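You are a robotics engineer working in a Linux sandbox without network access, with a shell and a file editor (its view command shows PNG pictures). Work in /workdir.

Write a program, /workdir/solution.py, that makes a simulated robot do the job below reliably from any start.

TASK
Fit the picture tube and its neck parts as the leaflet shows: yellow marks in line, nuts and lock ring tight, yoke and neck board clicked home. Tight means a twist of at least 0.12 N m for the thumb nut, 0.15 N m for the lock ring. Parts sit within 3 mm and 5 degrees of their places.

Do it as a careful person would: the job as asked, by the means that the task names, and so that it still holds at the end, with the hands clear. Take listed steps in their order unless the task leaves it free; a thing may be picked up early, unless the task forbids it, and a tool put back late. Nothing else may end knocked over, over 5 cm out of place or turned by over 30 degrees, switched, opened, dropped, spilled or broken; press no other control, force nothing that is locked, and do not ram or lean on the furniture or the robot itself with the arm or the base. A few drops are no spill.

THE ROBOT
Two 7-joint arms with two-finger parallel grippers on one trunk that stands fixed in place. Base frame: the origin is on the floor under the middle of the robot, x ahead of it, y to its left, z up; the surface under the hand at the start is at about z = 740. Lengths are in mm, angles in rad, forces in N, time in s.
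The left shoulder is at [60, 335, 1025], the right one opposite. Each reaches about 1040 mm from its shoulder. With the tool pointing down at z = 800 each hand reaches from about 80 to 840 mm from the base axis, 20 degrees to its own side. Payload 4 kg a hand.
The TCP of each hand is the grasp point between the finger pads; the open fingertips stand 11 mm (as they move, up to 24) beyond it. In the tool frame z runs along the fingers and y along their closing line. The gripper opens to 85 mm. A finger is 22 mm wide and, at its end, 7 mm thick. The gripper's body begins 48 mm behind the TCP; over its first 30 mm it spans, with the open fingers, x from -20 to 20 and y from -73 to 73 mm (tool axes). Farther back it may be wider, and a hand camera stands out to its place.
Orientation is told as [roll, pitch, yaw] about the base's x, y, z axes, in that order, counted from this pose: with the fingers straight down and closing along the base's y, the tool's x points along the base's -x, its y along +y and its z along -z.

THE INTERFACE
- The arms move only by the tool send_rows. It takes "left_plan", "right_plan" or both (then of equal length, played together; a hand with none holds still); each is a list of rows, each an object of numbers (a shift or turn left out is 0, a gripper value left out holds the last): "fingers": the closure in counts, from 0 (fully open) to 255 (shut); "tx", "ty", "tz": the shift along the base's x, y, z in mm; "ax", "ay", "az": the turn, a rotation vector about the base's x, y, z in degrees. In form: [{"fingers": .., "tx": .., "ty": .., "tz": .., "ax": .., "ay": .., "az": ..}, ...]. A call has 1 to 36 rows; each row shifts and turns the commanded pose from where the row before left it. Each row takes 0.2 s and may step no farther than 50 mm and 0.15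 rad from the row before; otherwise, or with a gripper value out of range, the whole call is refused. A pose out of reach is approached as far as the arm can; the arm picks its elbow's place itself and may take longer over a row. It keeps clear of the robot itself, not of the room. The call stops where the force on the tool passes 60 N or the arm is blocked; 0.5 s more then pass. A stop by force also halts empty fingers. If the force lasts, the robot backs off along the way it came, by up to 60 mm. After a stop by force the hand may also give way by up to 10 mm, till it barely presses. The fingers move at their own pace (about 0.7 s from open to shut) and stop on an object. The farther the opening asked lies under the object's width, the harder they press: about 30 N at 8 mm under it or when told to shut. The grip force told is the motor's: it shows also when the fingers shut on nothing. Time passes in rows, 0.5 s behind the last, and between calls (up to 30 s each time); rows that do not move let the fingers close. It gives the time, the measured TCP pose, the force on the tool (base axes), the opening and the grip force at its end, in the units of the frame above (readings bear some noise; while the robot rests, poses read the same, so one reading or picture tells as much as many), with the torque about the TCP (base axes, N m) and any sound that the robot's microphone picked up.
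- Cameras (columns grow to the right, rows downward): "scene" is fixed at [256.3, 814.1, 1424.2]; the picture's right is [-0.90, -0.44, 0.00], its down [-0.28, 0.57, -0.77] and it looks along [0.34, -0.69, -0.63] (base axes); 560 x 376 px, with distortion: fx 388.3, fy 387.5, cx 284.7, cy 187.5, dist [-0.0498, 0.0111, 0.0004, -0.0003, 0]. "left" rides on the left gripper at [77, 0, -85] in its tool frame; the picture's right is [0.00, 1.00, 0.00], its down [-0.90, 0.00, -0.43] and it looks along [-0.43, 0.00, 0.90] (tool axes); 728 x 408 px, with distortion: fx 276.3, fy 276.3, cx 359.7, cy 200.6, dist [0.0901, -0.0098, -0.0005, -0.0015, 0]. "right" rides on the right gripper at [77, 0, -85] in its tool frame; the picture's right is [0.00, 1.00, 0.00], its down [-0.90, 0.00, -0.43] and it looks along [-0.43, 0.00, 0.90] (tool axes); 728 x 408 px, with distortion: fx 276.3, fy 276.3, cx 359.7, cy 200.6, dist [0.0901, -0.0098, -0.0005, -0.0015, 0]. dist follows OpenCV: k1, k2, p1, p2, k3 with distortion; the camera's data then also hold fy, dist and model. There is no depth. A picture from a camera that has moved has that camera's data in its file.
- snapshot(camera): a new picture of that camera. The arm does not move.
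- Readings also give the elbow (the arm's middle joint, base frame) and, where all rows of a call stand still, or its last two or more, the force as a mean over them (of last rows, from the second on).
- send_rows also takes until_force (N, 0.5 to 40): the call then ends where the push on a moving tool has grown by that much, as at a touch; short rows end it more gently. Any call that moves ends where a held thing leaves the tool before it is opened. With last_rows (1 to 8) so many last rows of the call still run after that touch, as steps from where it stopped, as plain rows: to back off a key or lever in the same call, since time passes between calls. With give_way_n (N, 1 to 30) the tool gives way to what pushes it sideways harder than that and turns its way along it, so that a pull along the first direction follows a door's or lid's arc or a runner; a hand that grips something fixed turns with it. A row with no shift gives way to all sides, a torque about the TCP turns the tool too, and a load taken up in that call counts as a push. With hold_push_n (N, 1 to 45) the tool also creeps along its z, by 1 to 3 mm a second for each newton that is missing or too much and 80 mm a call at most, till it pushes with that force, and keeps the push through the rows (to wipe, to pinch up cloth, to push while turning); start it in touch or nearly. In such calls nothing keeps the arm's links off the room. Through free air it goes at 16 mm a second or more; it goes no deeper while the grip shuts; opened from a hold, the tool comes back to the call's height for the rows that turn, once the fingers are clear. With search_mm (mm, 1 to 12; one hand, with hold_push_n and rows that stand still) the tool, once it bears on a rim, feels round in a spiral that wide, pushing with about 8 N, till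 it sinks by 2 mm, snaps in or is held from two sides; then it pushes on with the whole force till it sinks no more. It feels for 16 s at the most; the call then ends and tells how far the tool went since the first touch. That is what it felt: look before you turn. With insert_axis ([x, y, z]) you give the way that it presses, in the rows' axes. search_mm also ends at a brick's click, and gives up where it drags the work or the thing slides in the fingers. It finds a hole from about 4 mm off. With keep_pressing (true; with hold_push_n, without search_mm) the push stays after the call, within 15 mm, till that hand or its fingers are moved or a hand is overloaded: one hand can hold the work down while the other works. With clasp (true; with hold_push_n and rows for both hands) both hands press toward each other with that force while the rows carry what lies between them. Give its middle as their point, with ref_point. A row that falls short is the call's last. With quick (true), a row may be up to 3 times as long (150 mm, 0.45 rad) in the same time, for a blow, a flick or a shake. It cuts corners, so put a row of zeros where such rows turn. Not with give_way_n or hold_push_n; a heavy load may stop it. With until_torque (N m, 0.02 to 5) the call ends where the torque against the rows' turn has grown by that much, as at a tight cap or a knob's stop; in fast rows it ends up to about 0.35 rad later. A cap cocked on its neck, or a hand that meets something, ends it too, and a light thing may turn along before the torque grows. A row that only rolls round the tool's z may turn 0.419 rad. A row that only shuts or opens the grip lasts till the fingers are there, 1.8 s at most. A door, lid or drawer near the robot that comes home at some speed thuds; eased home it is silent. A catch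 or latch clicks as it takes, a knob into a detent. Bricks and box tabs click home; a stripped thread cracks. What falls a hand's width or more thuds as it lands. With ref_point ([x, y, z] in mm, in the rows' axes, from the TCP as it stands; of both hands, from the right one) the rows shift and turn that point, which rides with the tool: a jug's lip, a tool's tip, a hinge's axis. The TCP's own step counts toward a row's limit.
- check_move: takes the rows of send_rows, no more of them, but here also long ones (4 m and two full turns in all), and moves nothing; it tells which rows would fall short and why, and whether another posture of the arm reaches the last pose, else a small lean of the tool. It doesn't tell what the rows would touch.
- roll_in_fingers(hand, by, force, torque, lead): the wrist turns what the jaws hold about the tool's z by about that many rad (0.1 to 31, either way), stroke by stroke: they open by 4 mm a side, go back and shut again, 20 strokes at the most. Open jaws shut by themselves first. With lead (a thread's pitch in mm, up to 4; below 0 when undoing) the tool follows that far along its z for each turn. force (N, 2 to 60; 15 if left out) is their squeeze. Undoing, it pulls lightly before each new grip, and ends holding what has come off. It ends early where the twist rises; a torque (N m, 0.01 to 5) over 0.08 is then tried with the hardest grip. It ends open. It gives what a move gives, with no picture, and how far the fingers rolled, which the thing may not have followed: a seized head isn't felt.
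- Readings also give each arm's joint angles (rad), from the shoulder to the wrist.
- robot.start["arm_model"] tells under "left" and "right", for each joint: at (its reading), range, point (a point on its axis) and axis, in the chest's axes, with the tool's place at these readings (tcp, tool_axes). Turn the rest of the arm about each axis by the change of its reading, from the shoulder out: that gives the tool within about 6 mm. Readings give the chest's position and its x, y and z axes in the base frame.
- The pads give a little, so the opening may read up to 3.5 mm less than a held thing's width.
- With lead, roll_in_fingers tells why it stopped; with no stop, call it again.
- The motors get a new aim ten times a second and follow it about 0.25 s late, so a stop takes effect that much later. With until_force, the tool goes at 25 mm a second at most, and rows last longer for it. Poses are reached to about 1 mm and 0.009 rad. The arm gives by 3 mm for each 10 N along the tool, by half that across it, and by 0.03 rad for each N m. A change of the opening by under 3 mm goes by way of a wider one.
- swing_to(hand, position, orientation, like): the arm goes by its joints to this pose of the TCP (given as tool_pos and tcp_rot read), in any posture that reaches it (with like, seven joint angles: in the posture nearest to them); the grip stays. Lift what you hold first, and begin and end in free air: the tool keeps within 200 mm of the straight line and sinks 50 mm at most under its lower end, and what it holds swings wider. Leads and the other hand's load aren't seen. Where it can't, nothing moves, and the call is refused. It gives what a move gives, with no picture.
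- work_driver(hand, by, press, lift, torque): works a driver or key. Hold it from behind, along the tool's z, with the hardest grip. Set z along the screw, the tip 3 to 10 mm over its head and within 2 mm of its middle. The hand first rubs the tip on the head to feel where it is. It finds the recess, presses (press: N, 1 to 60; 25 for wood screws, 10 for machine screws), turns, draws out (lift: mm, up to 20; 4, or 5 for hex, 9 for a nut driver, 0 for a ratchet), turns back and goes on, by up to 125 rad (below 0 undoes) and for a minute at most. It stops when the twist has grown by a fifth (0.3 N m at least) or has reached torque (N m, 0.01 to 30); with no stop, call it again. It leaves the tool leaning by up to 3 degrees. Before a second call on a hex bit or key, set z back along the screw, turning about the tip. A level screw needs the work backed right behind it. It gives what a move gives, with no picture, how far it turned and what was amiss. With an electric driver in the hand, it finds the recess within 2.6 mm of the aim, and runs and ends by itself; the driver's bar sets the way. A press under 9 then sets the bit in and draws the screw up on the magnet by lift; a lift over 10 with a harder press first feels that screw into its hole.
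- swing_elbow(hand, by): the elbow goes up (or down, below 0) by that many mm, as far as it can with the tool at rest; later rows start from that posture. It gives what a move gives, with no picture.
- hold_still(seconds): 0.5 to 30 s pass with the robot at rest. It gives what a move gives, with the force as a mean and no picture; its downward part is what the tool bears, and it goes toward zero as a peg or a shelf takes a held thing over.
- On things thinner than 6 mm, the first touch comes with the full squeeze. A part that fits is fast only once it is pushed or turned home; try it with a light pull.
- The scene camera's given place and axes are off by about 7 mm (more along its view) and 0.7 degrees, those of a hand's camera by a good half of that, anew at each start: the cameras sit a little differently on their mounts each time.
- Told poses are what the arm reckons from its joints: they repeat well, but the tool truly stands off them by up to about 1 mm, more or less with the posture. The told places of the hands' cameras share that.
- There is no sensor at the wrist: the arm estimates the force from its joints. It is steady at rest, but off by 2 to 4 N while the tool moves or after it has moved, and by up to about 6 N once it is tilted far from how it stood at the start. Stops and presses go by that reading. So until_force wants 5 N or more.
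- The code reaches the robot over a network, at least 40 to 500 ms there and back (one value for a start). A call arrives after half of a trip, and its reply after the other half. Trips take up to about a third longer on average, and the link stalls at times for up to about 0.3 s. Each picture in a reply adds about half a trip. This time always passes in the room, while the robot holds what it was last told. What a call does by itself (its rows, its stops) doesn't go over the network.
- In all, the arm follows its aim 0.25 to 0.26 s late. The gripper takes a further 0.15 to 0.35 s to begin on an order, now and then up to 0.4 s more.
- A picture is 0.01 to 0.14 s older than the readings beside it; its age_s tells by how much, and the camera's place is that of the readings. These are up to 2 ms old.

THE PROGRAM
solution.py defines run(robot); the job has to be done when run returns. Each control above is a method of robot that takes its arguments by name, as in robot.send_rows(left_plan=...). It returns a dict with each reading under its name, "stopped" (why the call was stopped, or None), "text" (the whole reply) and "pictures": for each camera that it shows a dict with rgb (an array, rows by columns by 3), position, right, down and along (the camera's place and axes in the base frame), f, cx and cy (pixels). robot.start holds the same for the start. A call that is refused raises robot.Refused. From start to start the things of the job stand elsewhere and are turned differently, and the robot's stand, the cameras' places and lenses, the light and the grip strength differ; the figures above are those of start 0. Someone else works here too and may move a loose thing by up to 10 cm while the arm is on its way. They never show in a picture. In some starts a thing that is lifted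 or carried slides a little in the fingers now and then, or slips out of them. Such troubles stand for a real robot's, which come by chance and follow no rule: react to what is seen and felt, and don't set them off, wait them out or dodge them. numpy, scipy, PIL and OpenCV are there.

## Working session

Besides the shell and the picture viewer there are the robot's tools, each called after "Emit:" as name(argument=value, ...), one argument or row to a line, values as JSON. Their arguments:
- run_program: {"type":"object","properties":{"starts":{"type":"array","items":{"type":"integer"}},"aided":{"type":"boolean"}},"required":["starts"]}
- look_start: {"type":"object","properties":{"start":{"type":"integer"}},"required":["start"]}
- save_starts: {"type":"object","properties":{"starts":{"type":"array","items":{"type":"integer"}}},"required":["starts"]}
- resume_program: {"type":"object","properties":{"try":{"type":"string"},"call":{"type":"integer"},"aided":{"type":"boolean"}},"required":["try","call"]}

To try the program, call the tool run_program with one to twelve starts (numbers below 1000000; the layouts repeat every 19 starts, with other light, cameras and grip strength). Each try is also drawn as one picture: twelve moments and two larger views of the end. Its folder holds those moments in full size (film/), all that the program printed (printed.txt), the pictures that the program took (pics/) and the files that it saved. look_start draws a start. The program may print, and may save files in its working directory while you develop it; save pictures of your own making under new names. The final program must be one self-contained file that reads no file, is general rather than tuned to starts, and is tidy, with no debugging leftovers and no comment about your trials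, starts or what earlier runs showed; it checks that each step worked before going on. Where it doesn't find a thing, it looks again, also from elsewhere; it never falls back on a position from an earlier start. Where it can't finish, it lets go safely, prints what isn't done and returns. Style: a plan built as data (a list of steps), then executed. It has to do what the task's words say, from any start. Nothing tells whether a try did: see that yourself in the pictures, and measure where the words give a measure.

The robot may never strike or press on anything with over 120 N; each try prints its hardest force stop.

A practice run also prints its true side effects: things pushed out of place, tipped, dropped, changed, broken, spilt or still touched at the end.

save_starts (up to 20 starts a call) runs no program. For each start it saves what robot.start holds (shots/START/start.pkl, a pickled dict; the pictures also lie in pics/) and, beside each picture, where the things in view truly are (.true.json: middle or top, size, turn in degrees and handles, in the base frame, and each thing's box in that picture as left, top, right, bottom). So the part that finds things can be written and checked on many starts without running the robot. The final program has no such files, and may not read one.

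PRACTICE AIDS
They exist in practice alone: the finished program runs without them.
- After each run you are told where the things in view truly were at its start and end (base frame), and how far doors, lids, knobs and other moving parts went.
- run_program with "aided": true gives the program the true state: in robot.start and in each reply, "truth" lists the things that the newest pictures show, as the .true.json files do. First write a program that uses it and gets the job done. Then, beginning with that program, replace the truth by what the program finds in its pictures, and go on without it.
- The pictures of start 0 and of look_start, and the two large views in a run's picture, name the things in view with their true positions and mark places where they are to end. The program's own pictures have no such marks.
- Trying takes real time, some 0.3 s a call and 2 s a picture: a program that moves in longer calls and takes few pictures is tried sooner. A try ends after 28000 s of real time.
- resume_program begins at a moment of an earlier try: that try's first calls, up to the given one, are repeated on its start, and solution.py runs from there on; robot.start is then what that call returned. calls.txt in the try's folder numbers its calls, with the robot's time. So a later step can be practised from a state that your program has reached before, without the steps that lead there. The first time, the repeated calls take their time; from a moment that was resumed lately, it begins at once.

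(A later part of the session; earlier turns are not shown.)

View /workdir/dev/sheet0.png

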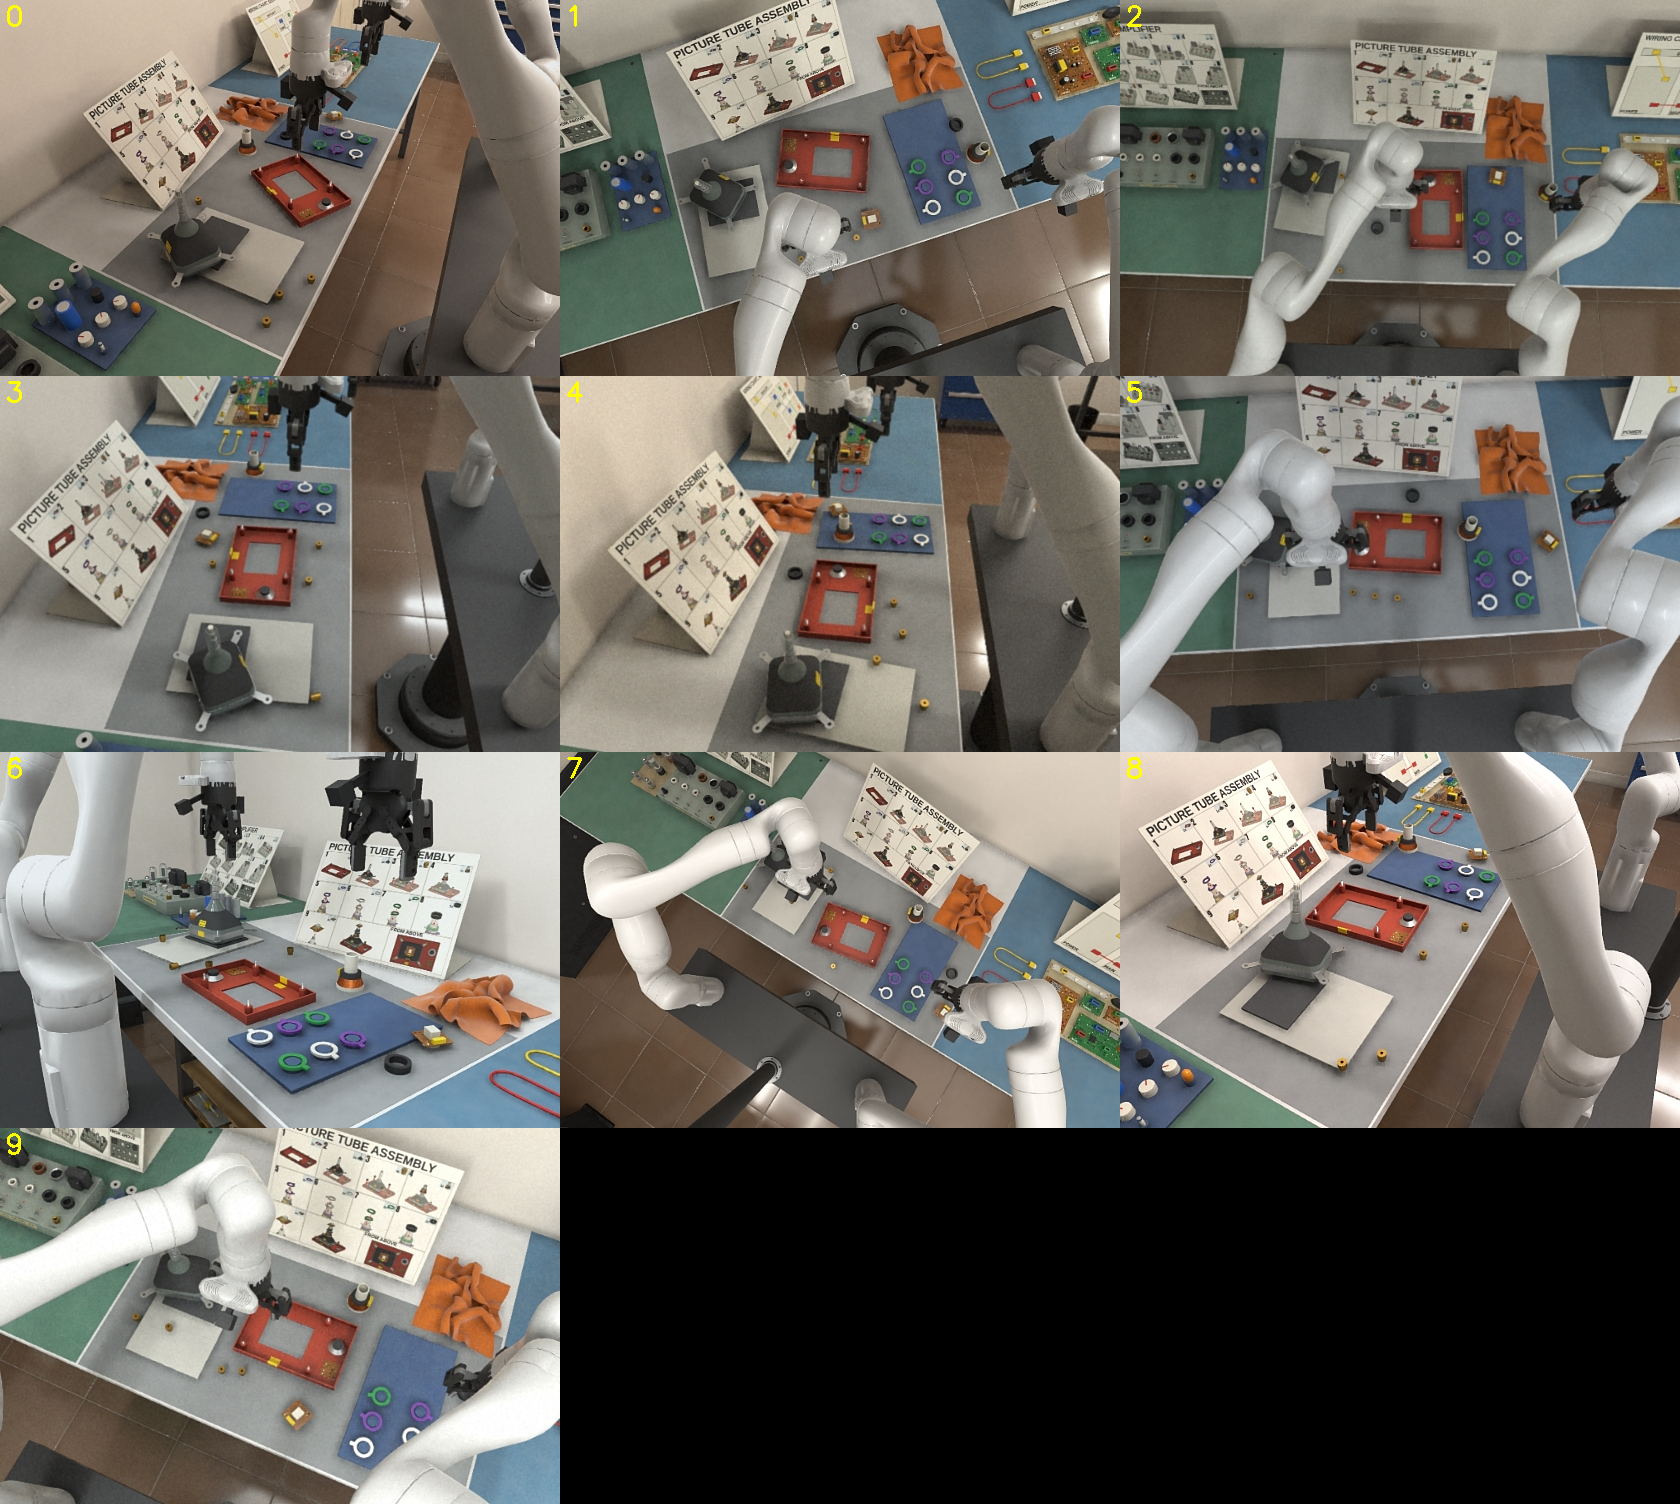

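View /workdir/dev/sheet1.png

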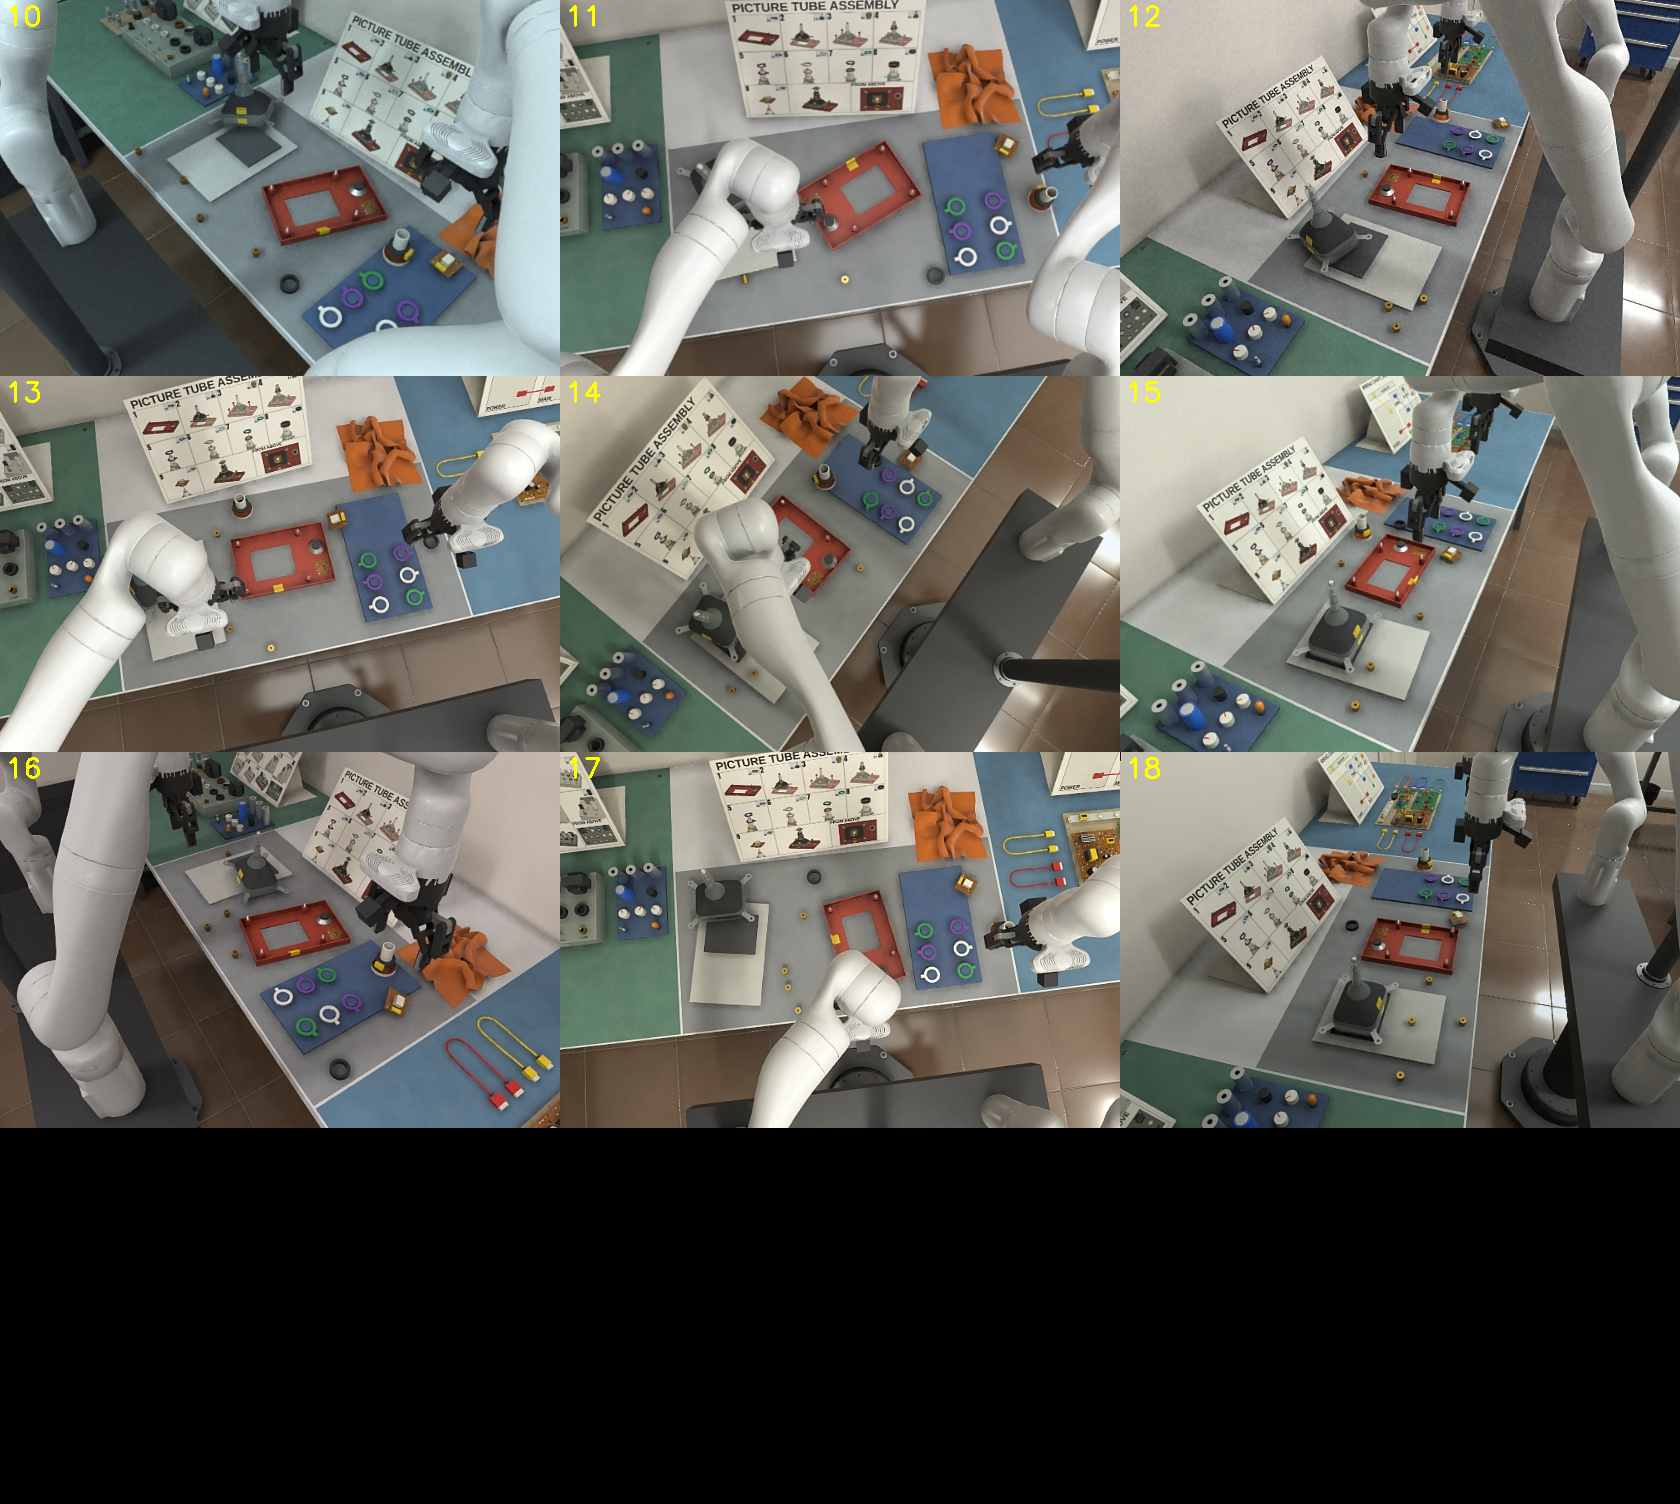

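```bash
cd /workdir; python3 - <<'E'
import json
for s in range(19):
    th={}
    for c in ['scene','left','right']:
        for t in json.load(open(f'shots/{s}/pics/000_{c}.true.json'))['things']:
            th[(t['name'],tuple(t['centre']))]=t
    for t in th.values():
        if t['tilt']!=0 or set(t)-{'name','centre','size','yaw','tilt','foot_top_z','box'} or (t['name'] in('neck board','lock ring','deflection yoke','picture tube') and t['foot_top_z'][0] not in (740,748,754)): print(s,t)
E
```

```text
1 {'name': 'lock ring', 'centre': [735.0, -357.0, 751.0], 'size': [40.0, 40.0, 12.0], 'yaw': 105.0, 'tilt': 15, 'foot_top_z': [739.0, 763.0], 'box': [348, 257, 373, 282]}
3 {'name': 'thumb nut', 'centre': [470.0, 355.0, 747.0], 'size': [16.0, 16.0, 18.0], 'yaw': 108.0, 'tilt': 90, 'foot_top_z': [737.0, 758.0]}
5 {'name': 'picture tube', 'centre': [586.0, 323.0, 844.0], 'size': [178.0, 146.0, 185.0], 'yaw': -18.0, 'tilt': 13, 'foot_top_z': [732.0, 956.0]}
6 {'name': 'thumb nut', 'centre': [356.0, 99.0, 747.0], 'size': [16.0, 16.0, 18.0], 'yaw': 100.0, 'tilt': 90, 'foot_top_z': [737.0, 758.0]}
7 {'name': 'picture tube', 'centre': [596.0, 375.0, 843.0], 'size': [178.0, 146.0, 185.0], 'yaw': 84.0, 'tilt': 11, 'foot_top_z': [734.0, 952.0]}
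7 {'name': 'deflection yoke', 'centre': [685.0, -157.0, 781.0], 'size': [58.0, 58.0, 74.0], 'yaw': -171.0, 'tilt': 9, 'foot_top_z': [738.0, 824.0], 'box': [436, 254, 468, 293]}
8 {'name': 'picture tube', 'centre': [616.0, 237.0, 843.0], 'size': [178.0, 146.0, 185.0], 'yaw': 17.0, 'tilt': 13, 'foot_top_z': [732.0, 955.0], 'box': [661, 177, 760, 285]}
10 {'name': 'picture tube', 'centre': [587.0, 375.0, 843.0], 'size': [178.0, 146.0, 185.0], 'yaw': -52.0, 'tilt': 10, 'foot_top_z': [732.0, 954.0], 'box': [750, 206, 760, 272]}
11 {'name': 'thumb nut', 'centre': [459.0, 252.0, 747.0], 'size': [16.0, 16.0, 18.0], 'yaw': 95.0, 'tilt': 90, 'foot_top_z': [737.0, 758.0]}
12 {'name': 'picture tube', 'centre': [601.0, 390.0, 843.0], 'size': [178.0, 146.0, 185.0], 'yaw': 157.0, 'tilt': 10, 'foot_top_z': [734.0, 953.0]}
12 {'name': 'deflection yoke', 'centre': [535.0, -269.0, 781.0], 'size': [58.0, 58.0, 74.0], 'yaw': -35.0, 'tilt': 10, 'foot_top_z': [738.0, 825.0], 'box': [272, 142, 335, 203]}
13 {'name': 'neck board', 'centre': [679.0, -56.0, 759.0], 'size': [50.0, 50.0, 28.0], 'yaw': 0.0, 'tilt': 27, 'foot_top_z': [735.0, 783.0], 'box': [427, 227, 458, 264]}
16 {'name': 'picture tube', 'centre': [587.0, 85.0, 843.0], 'size': [178.0, 146.0, 185.0], 'yaw': -98.0, 'tilt': 11, 'foot_top_z': [733.0, 953.0], 'box': [722, 180, 759, 216]}
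16 {'name': 'neck board', 'centre': [634.0, -454.0, 759.0], 'size': [50.0, 50.0, 28.0], 'yaw': -47.0, 'tilt': 28, 'foot_top_z': [730.0, 788.0], 'box': [360, 186, 404, 228]}
17 {'name': 'picture tube', 'centre': [708.0, 327.0, 841.0], 'size': [178.0, 146.0, 185.0], 'yaw': 91.0, 'tilt': 10, 'foot_top_z': [735.0, 947.0], 'box': [662, 240, 762, 314]}
```

```bash
cd /workdir; python3 - <<'E'
import pickle,numpy as np,cv2
st=pickle.load(open('/workdir/shots/12/start.pkl','rb'))
ims=[cv2.resize(st['pictures'][c]['rgb'][:,:,::-1],None,fx=f,fy=f,interpolation=cv2.INTER_CUBIC) for c,f in(('scene',2),('left',1.5))]
w=max(i.shape[1] for i in ims)
cv2.imwrite('dev/v.png',np.vstack([cv2.copyMakeBorder(i,0,0,0,w-i.shape[1],0) for i in ims]))
E
```

```text
(no output)
```

View /workdir/dev/v.png

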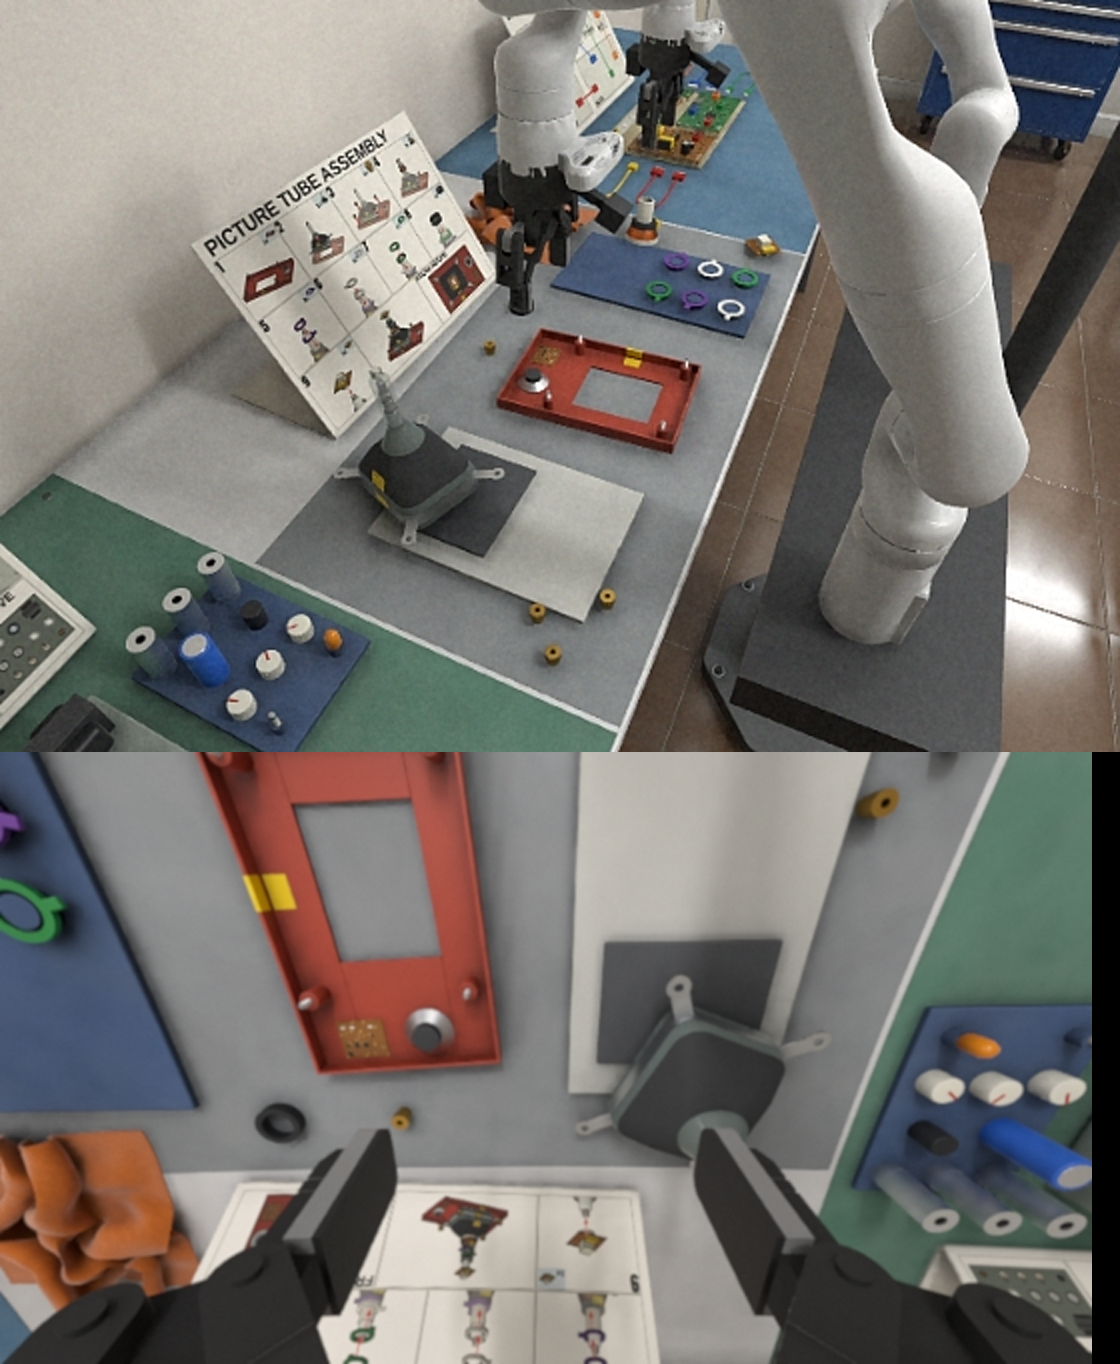

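```bash
cd /workdir; cat > dev/base.py <<'E'
import numpy as np, cv2, pickle, json
from scipy.spatial.transform import Rotation as Rot
R0=np.diag([-1.,1,-1])
def rays(p,uv):
    K=np.array([[p['f'],0,p['cx']],[0,p.get('fy',p['f']),p['cy']],[0,0,1]])
    n=cv2.undistortPointsIter(np.array(uv,float).reshape(-1,1,2),K,np.array(p['dist'],float),None,None,(3,30,1e-9)).reshape(-1,2)
    M=np.array([p['right'],p['down'],p['along']])
    return np.c_[n,np.ones(len(n))]@M
def onz(p,uv,z):
    d=rays(p,uv); o=np.array(p['position']); return o+d*((z-o[2])/d[:,2:3])
def proj(p,X):
    M=np.array([p['right'],p['down'],p['along']]); c=(np.array(X,float).reshape(-1,3)-p['position'])@M.T
    x,y=c[:,0]/c[:,2],c[:,1]/c[:,2]; k1,k2,p1,p2,k3=p['dist']; r=x*x+y*y; g=1+k1*r+k2*r*r+k3*r**3
    return np.c_[p['f']*(x*g+2*p1*x*y+p2*(r+2*x*x))+p['cx'],p.get('fy',p['f'])*(y*g+p1*(r+2*y*y)+2*p2*x*y)+p['cy']]
def pose(r,h): return np.array(r[h+'_tool_pos'],float), Rot.from_euler('xyz',r[h+'_tcp_rot']).as_matrix()@R0
def ori(yaw=0,pitch=0,roll=0): return Rot.from_euler('xyz',[roll,pitch,yaw],degrees=True).as_matrix()@R0
class Arm:
    def __init__(s,robot,h):
        s.r=robot; s.h=h; s.p,s.R=pose(robot.start,h); s.last=robot.start
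    def go(s,p=None,R=None,f=None,step=40,astep=8,**kw):
        p=s.p if p is None else np.array(p,float); R=s.R if R is None else R
        d=p-s.p; rv=Rot.from_matrix(R@s.R.T).as_rotvec(degrees=True)
        n=max(1,int(np.ceil(max(np.linalg.norm(d)/step,np.linalg.norm(rv)/astep))))
        row=dict(zip(['tx','ty','tz','ax','ay','az'],[float(v) for v in np.r_[d/n,rv/n]]))
        if f is not None: row['fingers']=f
        while n>0:
            k=min(n,36); n-=k
            s.last=s.r.send_rows(**{s.h+'_plan':[row]*k},**kw)
            if s.last['stopped']: break
        s.p,s.R=p,R
        q,Q=pose(s.last,s.h)
        if s.last['stopped'] or np.linalg.norm(q-p)>4:
            print('STOP',s.last['stopped'],q,p); s.p,s.R=q,Q
        return s.last
    def snap(s,name=None,cam=None):
        r=s.r.snapshot(camera=cam or s.h); p=r['pictures'][cam or s.h]
        if name: pickle.dump(r,open(name+'.pkl','wb'))
        return p
E
python3 - <<'E'
import sys; sys.path.insert(0,'dev')
from base import *
st=pickle.load(open('shots/12/start.pkl','rb')); sc=st['pictures']['scene']; L=st['pictures']['left']
print(onz(sc,[[335/2,437/2]],740), onz(L,[[640/1.5,(1190-752)/1.5],[240/1.5,(1183-752)/1.5]],740))
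for uv,y in(([192/2,243/2],345),([405/2,112/2],-20)):
    d=rays(sc,[uv])[0]; print(sc['position']+d*(y-sc['position'][1])/d[1])
E
```

```text
[[732.24167346 363.20698478 740.        ]] [[739.13525314 371.77552922 740.        ]
 [723.06469815 -55.63431191 740.        ]]
[889.92197979 345.         989.3959025 ]
[ 826.66254887  -20.         1014.20689328]
```

```bash
cd /workdir; (cat dev/base.py; cat <<'E'
def campose(C,R): return np.array(C)-R@np.array([77,0,-85.])
def run(robot):
    L=Arm(robot,'left'); Rr=Arm(robot,'right')
    Rr.go([400,-400,1050])
    R=ori(0,-39)
    n=np.array([-0.9,0,0.436]); up=np.array([0.436,0,0.9])
    L.go([520,200,1020],R)
    k=0
    for s,ys in((215,(270,160,50)),(130,(50,160,240)),(60,(240,160,90,20))):
        for y in ys:
            C=np.array([730,y,740])+up*s+n*165
            L.go(campose(C,R),R); L.snap('lf%d'%k); k+=1
E
) > solution.py
```

```text
(no output)
```

Emit:
run_program(
  starts=[12],
  aided=true,
)

```text
start 12: the program ran to its end; ended at 19 s after 22 calls; force stops 0; side effects: none; picture: runs/003_start12/film.png
truly, at the start (base frame, mm): television front middle [451.0, 131.0, 760.0], turned 4.0 degrees; picture tube middle [601.0, 390.0, 843.0], turned 157.0 degrees; purple magnet ring middle [391.0, -106.0, 758.0], turned 80.0 degrees; purple magnet ring middle [449.0, -204.0, 758.0], turned -100.0 degrees; white magnet ring middle [330.0, -106.0, 758.0], turned 92.0 degrees; white magnet ring middle [390.0, -204.0, 758.0], turned -88.0 degrees; green magnet ring middle [331.0, -204.0, 758.0], turned -76.0 degrees; green magnet ring middle [449.0, -106.0, 758.0], turned 104.0 degrees; thumb nut middle [343.0, 524.0, 749.0], turned -119.0 degrees; thumb nut middle [316.0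, 441.0, 749.0], turned -2.0 degrees; thumb nut middle [378.0, 487.0, 749.0], turned -86.0 degrees; thumb nut middle [635.0, 122.0, 749.0], turned 102.0 degrees; deflection yoke middle [535.0, -269.0, 781.0], turned -35.0 degrees; lock ring middle [642.0, 5.0, 746.0], turned 51.0 degrees; neck board middle [327.0, -319.0, 754.0], turned -142.0 degrees; ring board middle [460.0, -155.0, 749.0], turned -90.0 degrees
truly, at the end (base frame, mm): television front middle [451.0, 131.0, 760.0], turned 4.0 degrees; picture tube middle [601.0, 390.0, 843.0], turned 157.0 degrees; purple magnet ring middle [391.0, -106.0, 758.0], turned 80.0 degrees; purple magnet ring middle [449.0, -204.0, 758.0], turned -100.0 degrees; white magnet ring middle [330.0, -106.0, 758.0], turned 92.0 degrees; white magnet ring middle [390.0, -204.0, 758.0], turned -88.0 degrees; green magnet ring middle [331.0, -204.0, 758.0], turned -76.0 degrees; green magnet ring middle [449.0, -106.0, 758.0], turned 104.0 degrees; thumb nut middle [343.0, 524.0, 749.0], turned -119.0 degrees; thumb nut middle [316.0, 441.0, 749.0], turned -2.0 degrees; thumb nut middle [378.0, 487.0, 749.0], turned -86.0 degrees; thumb nut middle [635.0, 122.0, 749.0], turned 102.0 degrees; deflection yoke middle [535.0, -269.0, 781.0], turned -35.0 degrees; lock ring middle [642.0, 5.0, 746.0], turned 51.0 degrees; neck board middle [327.0, -319.0, 754.0], turned -142.0 degrees; picture tube leaflet middle [822.0, 151.0, 873.0], turned -93.0 degrees
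```

```bash
cd /workdir; ls -R runs/003_start12 | head -80; cat runs/003_start12/calls.txt | head; python3 - <<'E'
import sys,glob; sys.path.insert(0,'dev')
from base import *
for k in range(10):
    f=glob.glob(f'runs/003_start12/**/lf{k}.pkl',recursive=True)[0]
    r=pickle.load(open(f,'rb')); p=r['pictures']['left']
    if k==0: print(r['text']); print(r.keys()); print(r['truth'])
    cv2.imwrite(f'dev/lf{k}.png',cv2.resize(p['rgb'][::-1,::-1,::-1],None,fx=2.4,fy=2.4,interpolation=cv2.INTER_CUBIC))
E
```

```text
runs/003_start12:
calls.txt
film
film.png
lf0.pkl
lf1.pkl
lf2.pkl
lf3.pkl
lf4.pkl
lf5.pkl
lf6.pkl
lf7.pkl
lf8.pkl
lf9.pkl
pics
printed.txt
solution.py

runs/003_start12/film:
00_0s.png
01_0s.png
02_6s.png
03_6s.png
04_6s.png
05_11s.png
06_11s.png
07_17s.png
08_17s.png
09_17s.png
10_19s.png
11_19s.png

runs/003_start12/pics:
000_left.json
000_left.png
000_right.json
000_right.png
000_scene.json
000_scene.png
005_left.json
005_left.png
007_left.json
007_left.png
009_left.json
009_left.png
012_left.json
012_left.png
014_left.json
014_left.png
016_left.json
016_left.png
018_left.json
018_left.png
020_left.json
020_left.png
023_left.json
023_left.png
025_left.json
025_left.png
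1 2.0 s send_rows
2 3.9 s send_rows
3 5.8 s send_rows
4 5.9 s snapshot
5 7.8 s send_rows
6 7.8 s snapshot
7 9.2 s send_rows
8 9.2 s snapshot
9 11.1 s send_rows
10 11.2 s snapshot
taken
dict_keys(['stopped', 'text', 'taken', 'truth', 'pictures'])
[{'name': 'television front', 'centre': [451.0, 131.0, 760.0], 'size': [250.0, 164.0, 39.0], 'yaw': 4.0, 'tilt': 0, 'foot_top_z': [740.0, 779.0]}, {'name': 'picture tube', 'centre': [601.0, 390.0, 843.0], 'size': [178.0, 146.0, 185.0], 'yaw': 157.0, 'tilt': 10, 'foot_top_z': [734.0, 953.0]}, {'name': 'purple magnet ring', 'centre': [391.0, -106.0, 758.0], 'size': [51.0, 42.0, 4.0], 'yaw': 80.0, 'tilt': 0, 'foot_top_z': [756.0, 760.0]}, {'name': 'purple magnet ring', 'centre': [449.0, -204.0, 758.0], 'size': [51.0, 42.0, 4.0], 'yaw': -100.0, 'tilt': 0, 'foot_top_z': [756.0, 760.0]}, {'name': 'white magnet ring', 'centre': [330.0, -106.0, 758.0], 'size': [51.0, 42.0, 4.0], 'yaw': 92.0, 'tilt': 0, 'foot_top_z': [756.0, 760.0]}, {'name': 'white magnet ring', 'centre': [390.0, -204.0, 758.0], 'size': [51.0, 42.0, 4.0], 'yaw': -88.0, 'tilt': 0, 'foot_top_z': [756.0, 760.0]}, {'name': 'green magnet ring', 'centre': [331.0, -204.0, 758.0], 'size': [51.0, 42.0, 4.0], 'yaw': -76.0, 'tilt': 0, 'foot_top_z': [756.0, 760.0]}, {'name': 'green magnet ring', 'centre': [449.0, -106.0, 758.0], 'size': [51.0, 42.0, 4.0], 'yaw': 104.0, 'tilt': 0, 'foot_top_z': [756.0, 760.0]}, {'name': 'thumb nut', 'centre': [343.0, 524.0, 749.0], 'size': [16.0, 16.0, 18.0], 'yaw': -119.0, 'tilt': 0, 'foot_top_z': [740.0, 758.0]}, {'name': 'thumb nut', 'centre': [316.0, 441.0, 749.0], 'size': [16.0, 16.0, 18.0], 'yaw': -2.0, 'tilt': 0, 'foot_top_z': [740.0, 758.0]}, {'name': 'thumb nut', 'centre': [378.0, 487.0, 749.0], 'size': [16.0, 16.0, 18.0], 'yaw': -86.0, 'tilt':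 0, 'foot_top_z': [740.0, 758.0]}, {'name': 'thumb nut', 'centre': [635.0, 122.0, 749.0], 'size': [16.0, 16.0, 18.0], 'yaw': 102.0, 'tilt': 0, 'foot_top_z': [740.0, 758.0]}, {'name': 'deflection yoke', 'centre': [535.0, -269.0, 781.0], 'size': [58.0, 58.0, 74.0], 'yaw': -35.0, 'tilt': 10, 'foot_top_z': [738.0, 825.0]}, {'name': 'lock ring', 'centre': [642.0, 5.0, 746.0], 'size': [40.0, 40.0, 12.0], 'yaw': 51.0, 'tilt': 0, 'foot_top_z': [740.0, 752.0]}, {'name': 'neck board', 'centre': [327.0, -319.0, 754.0], 'size': [50.0, 50.0, 28.0], 'yaw': -142.0, 'tilt': 0, 'foot_top_z': [740.0, 768.0]}, {'name': 'picture tube leaflet', 'centre': [822.0, 151.0, 873.0], 'size': [420.0, 193.0, 265.0], 'yaw': -93.0, 'tilt': 0, 'foot_top_z': [740.0, 1005.0]}]
```

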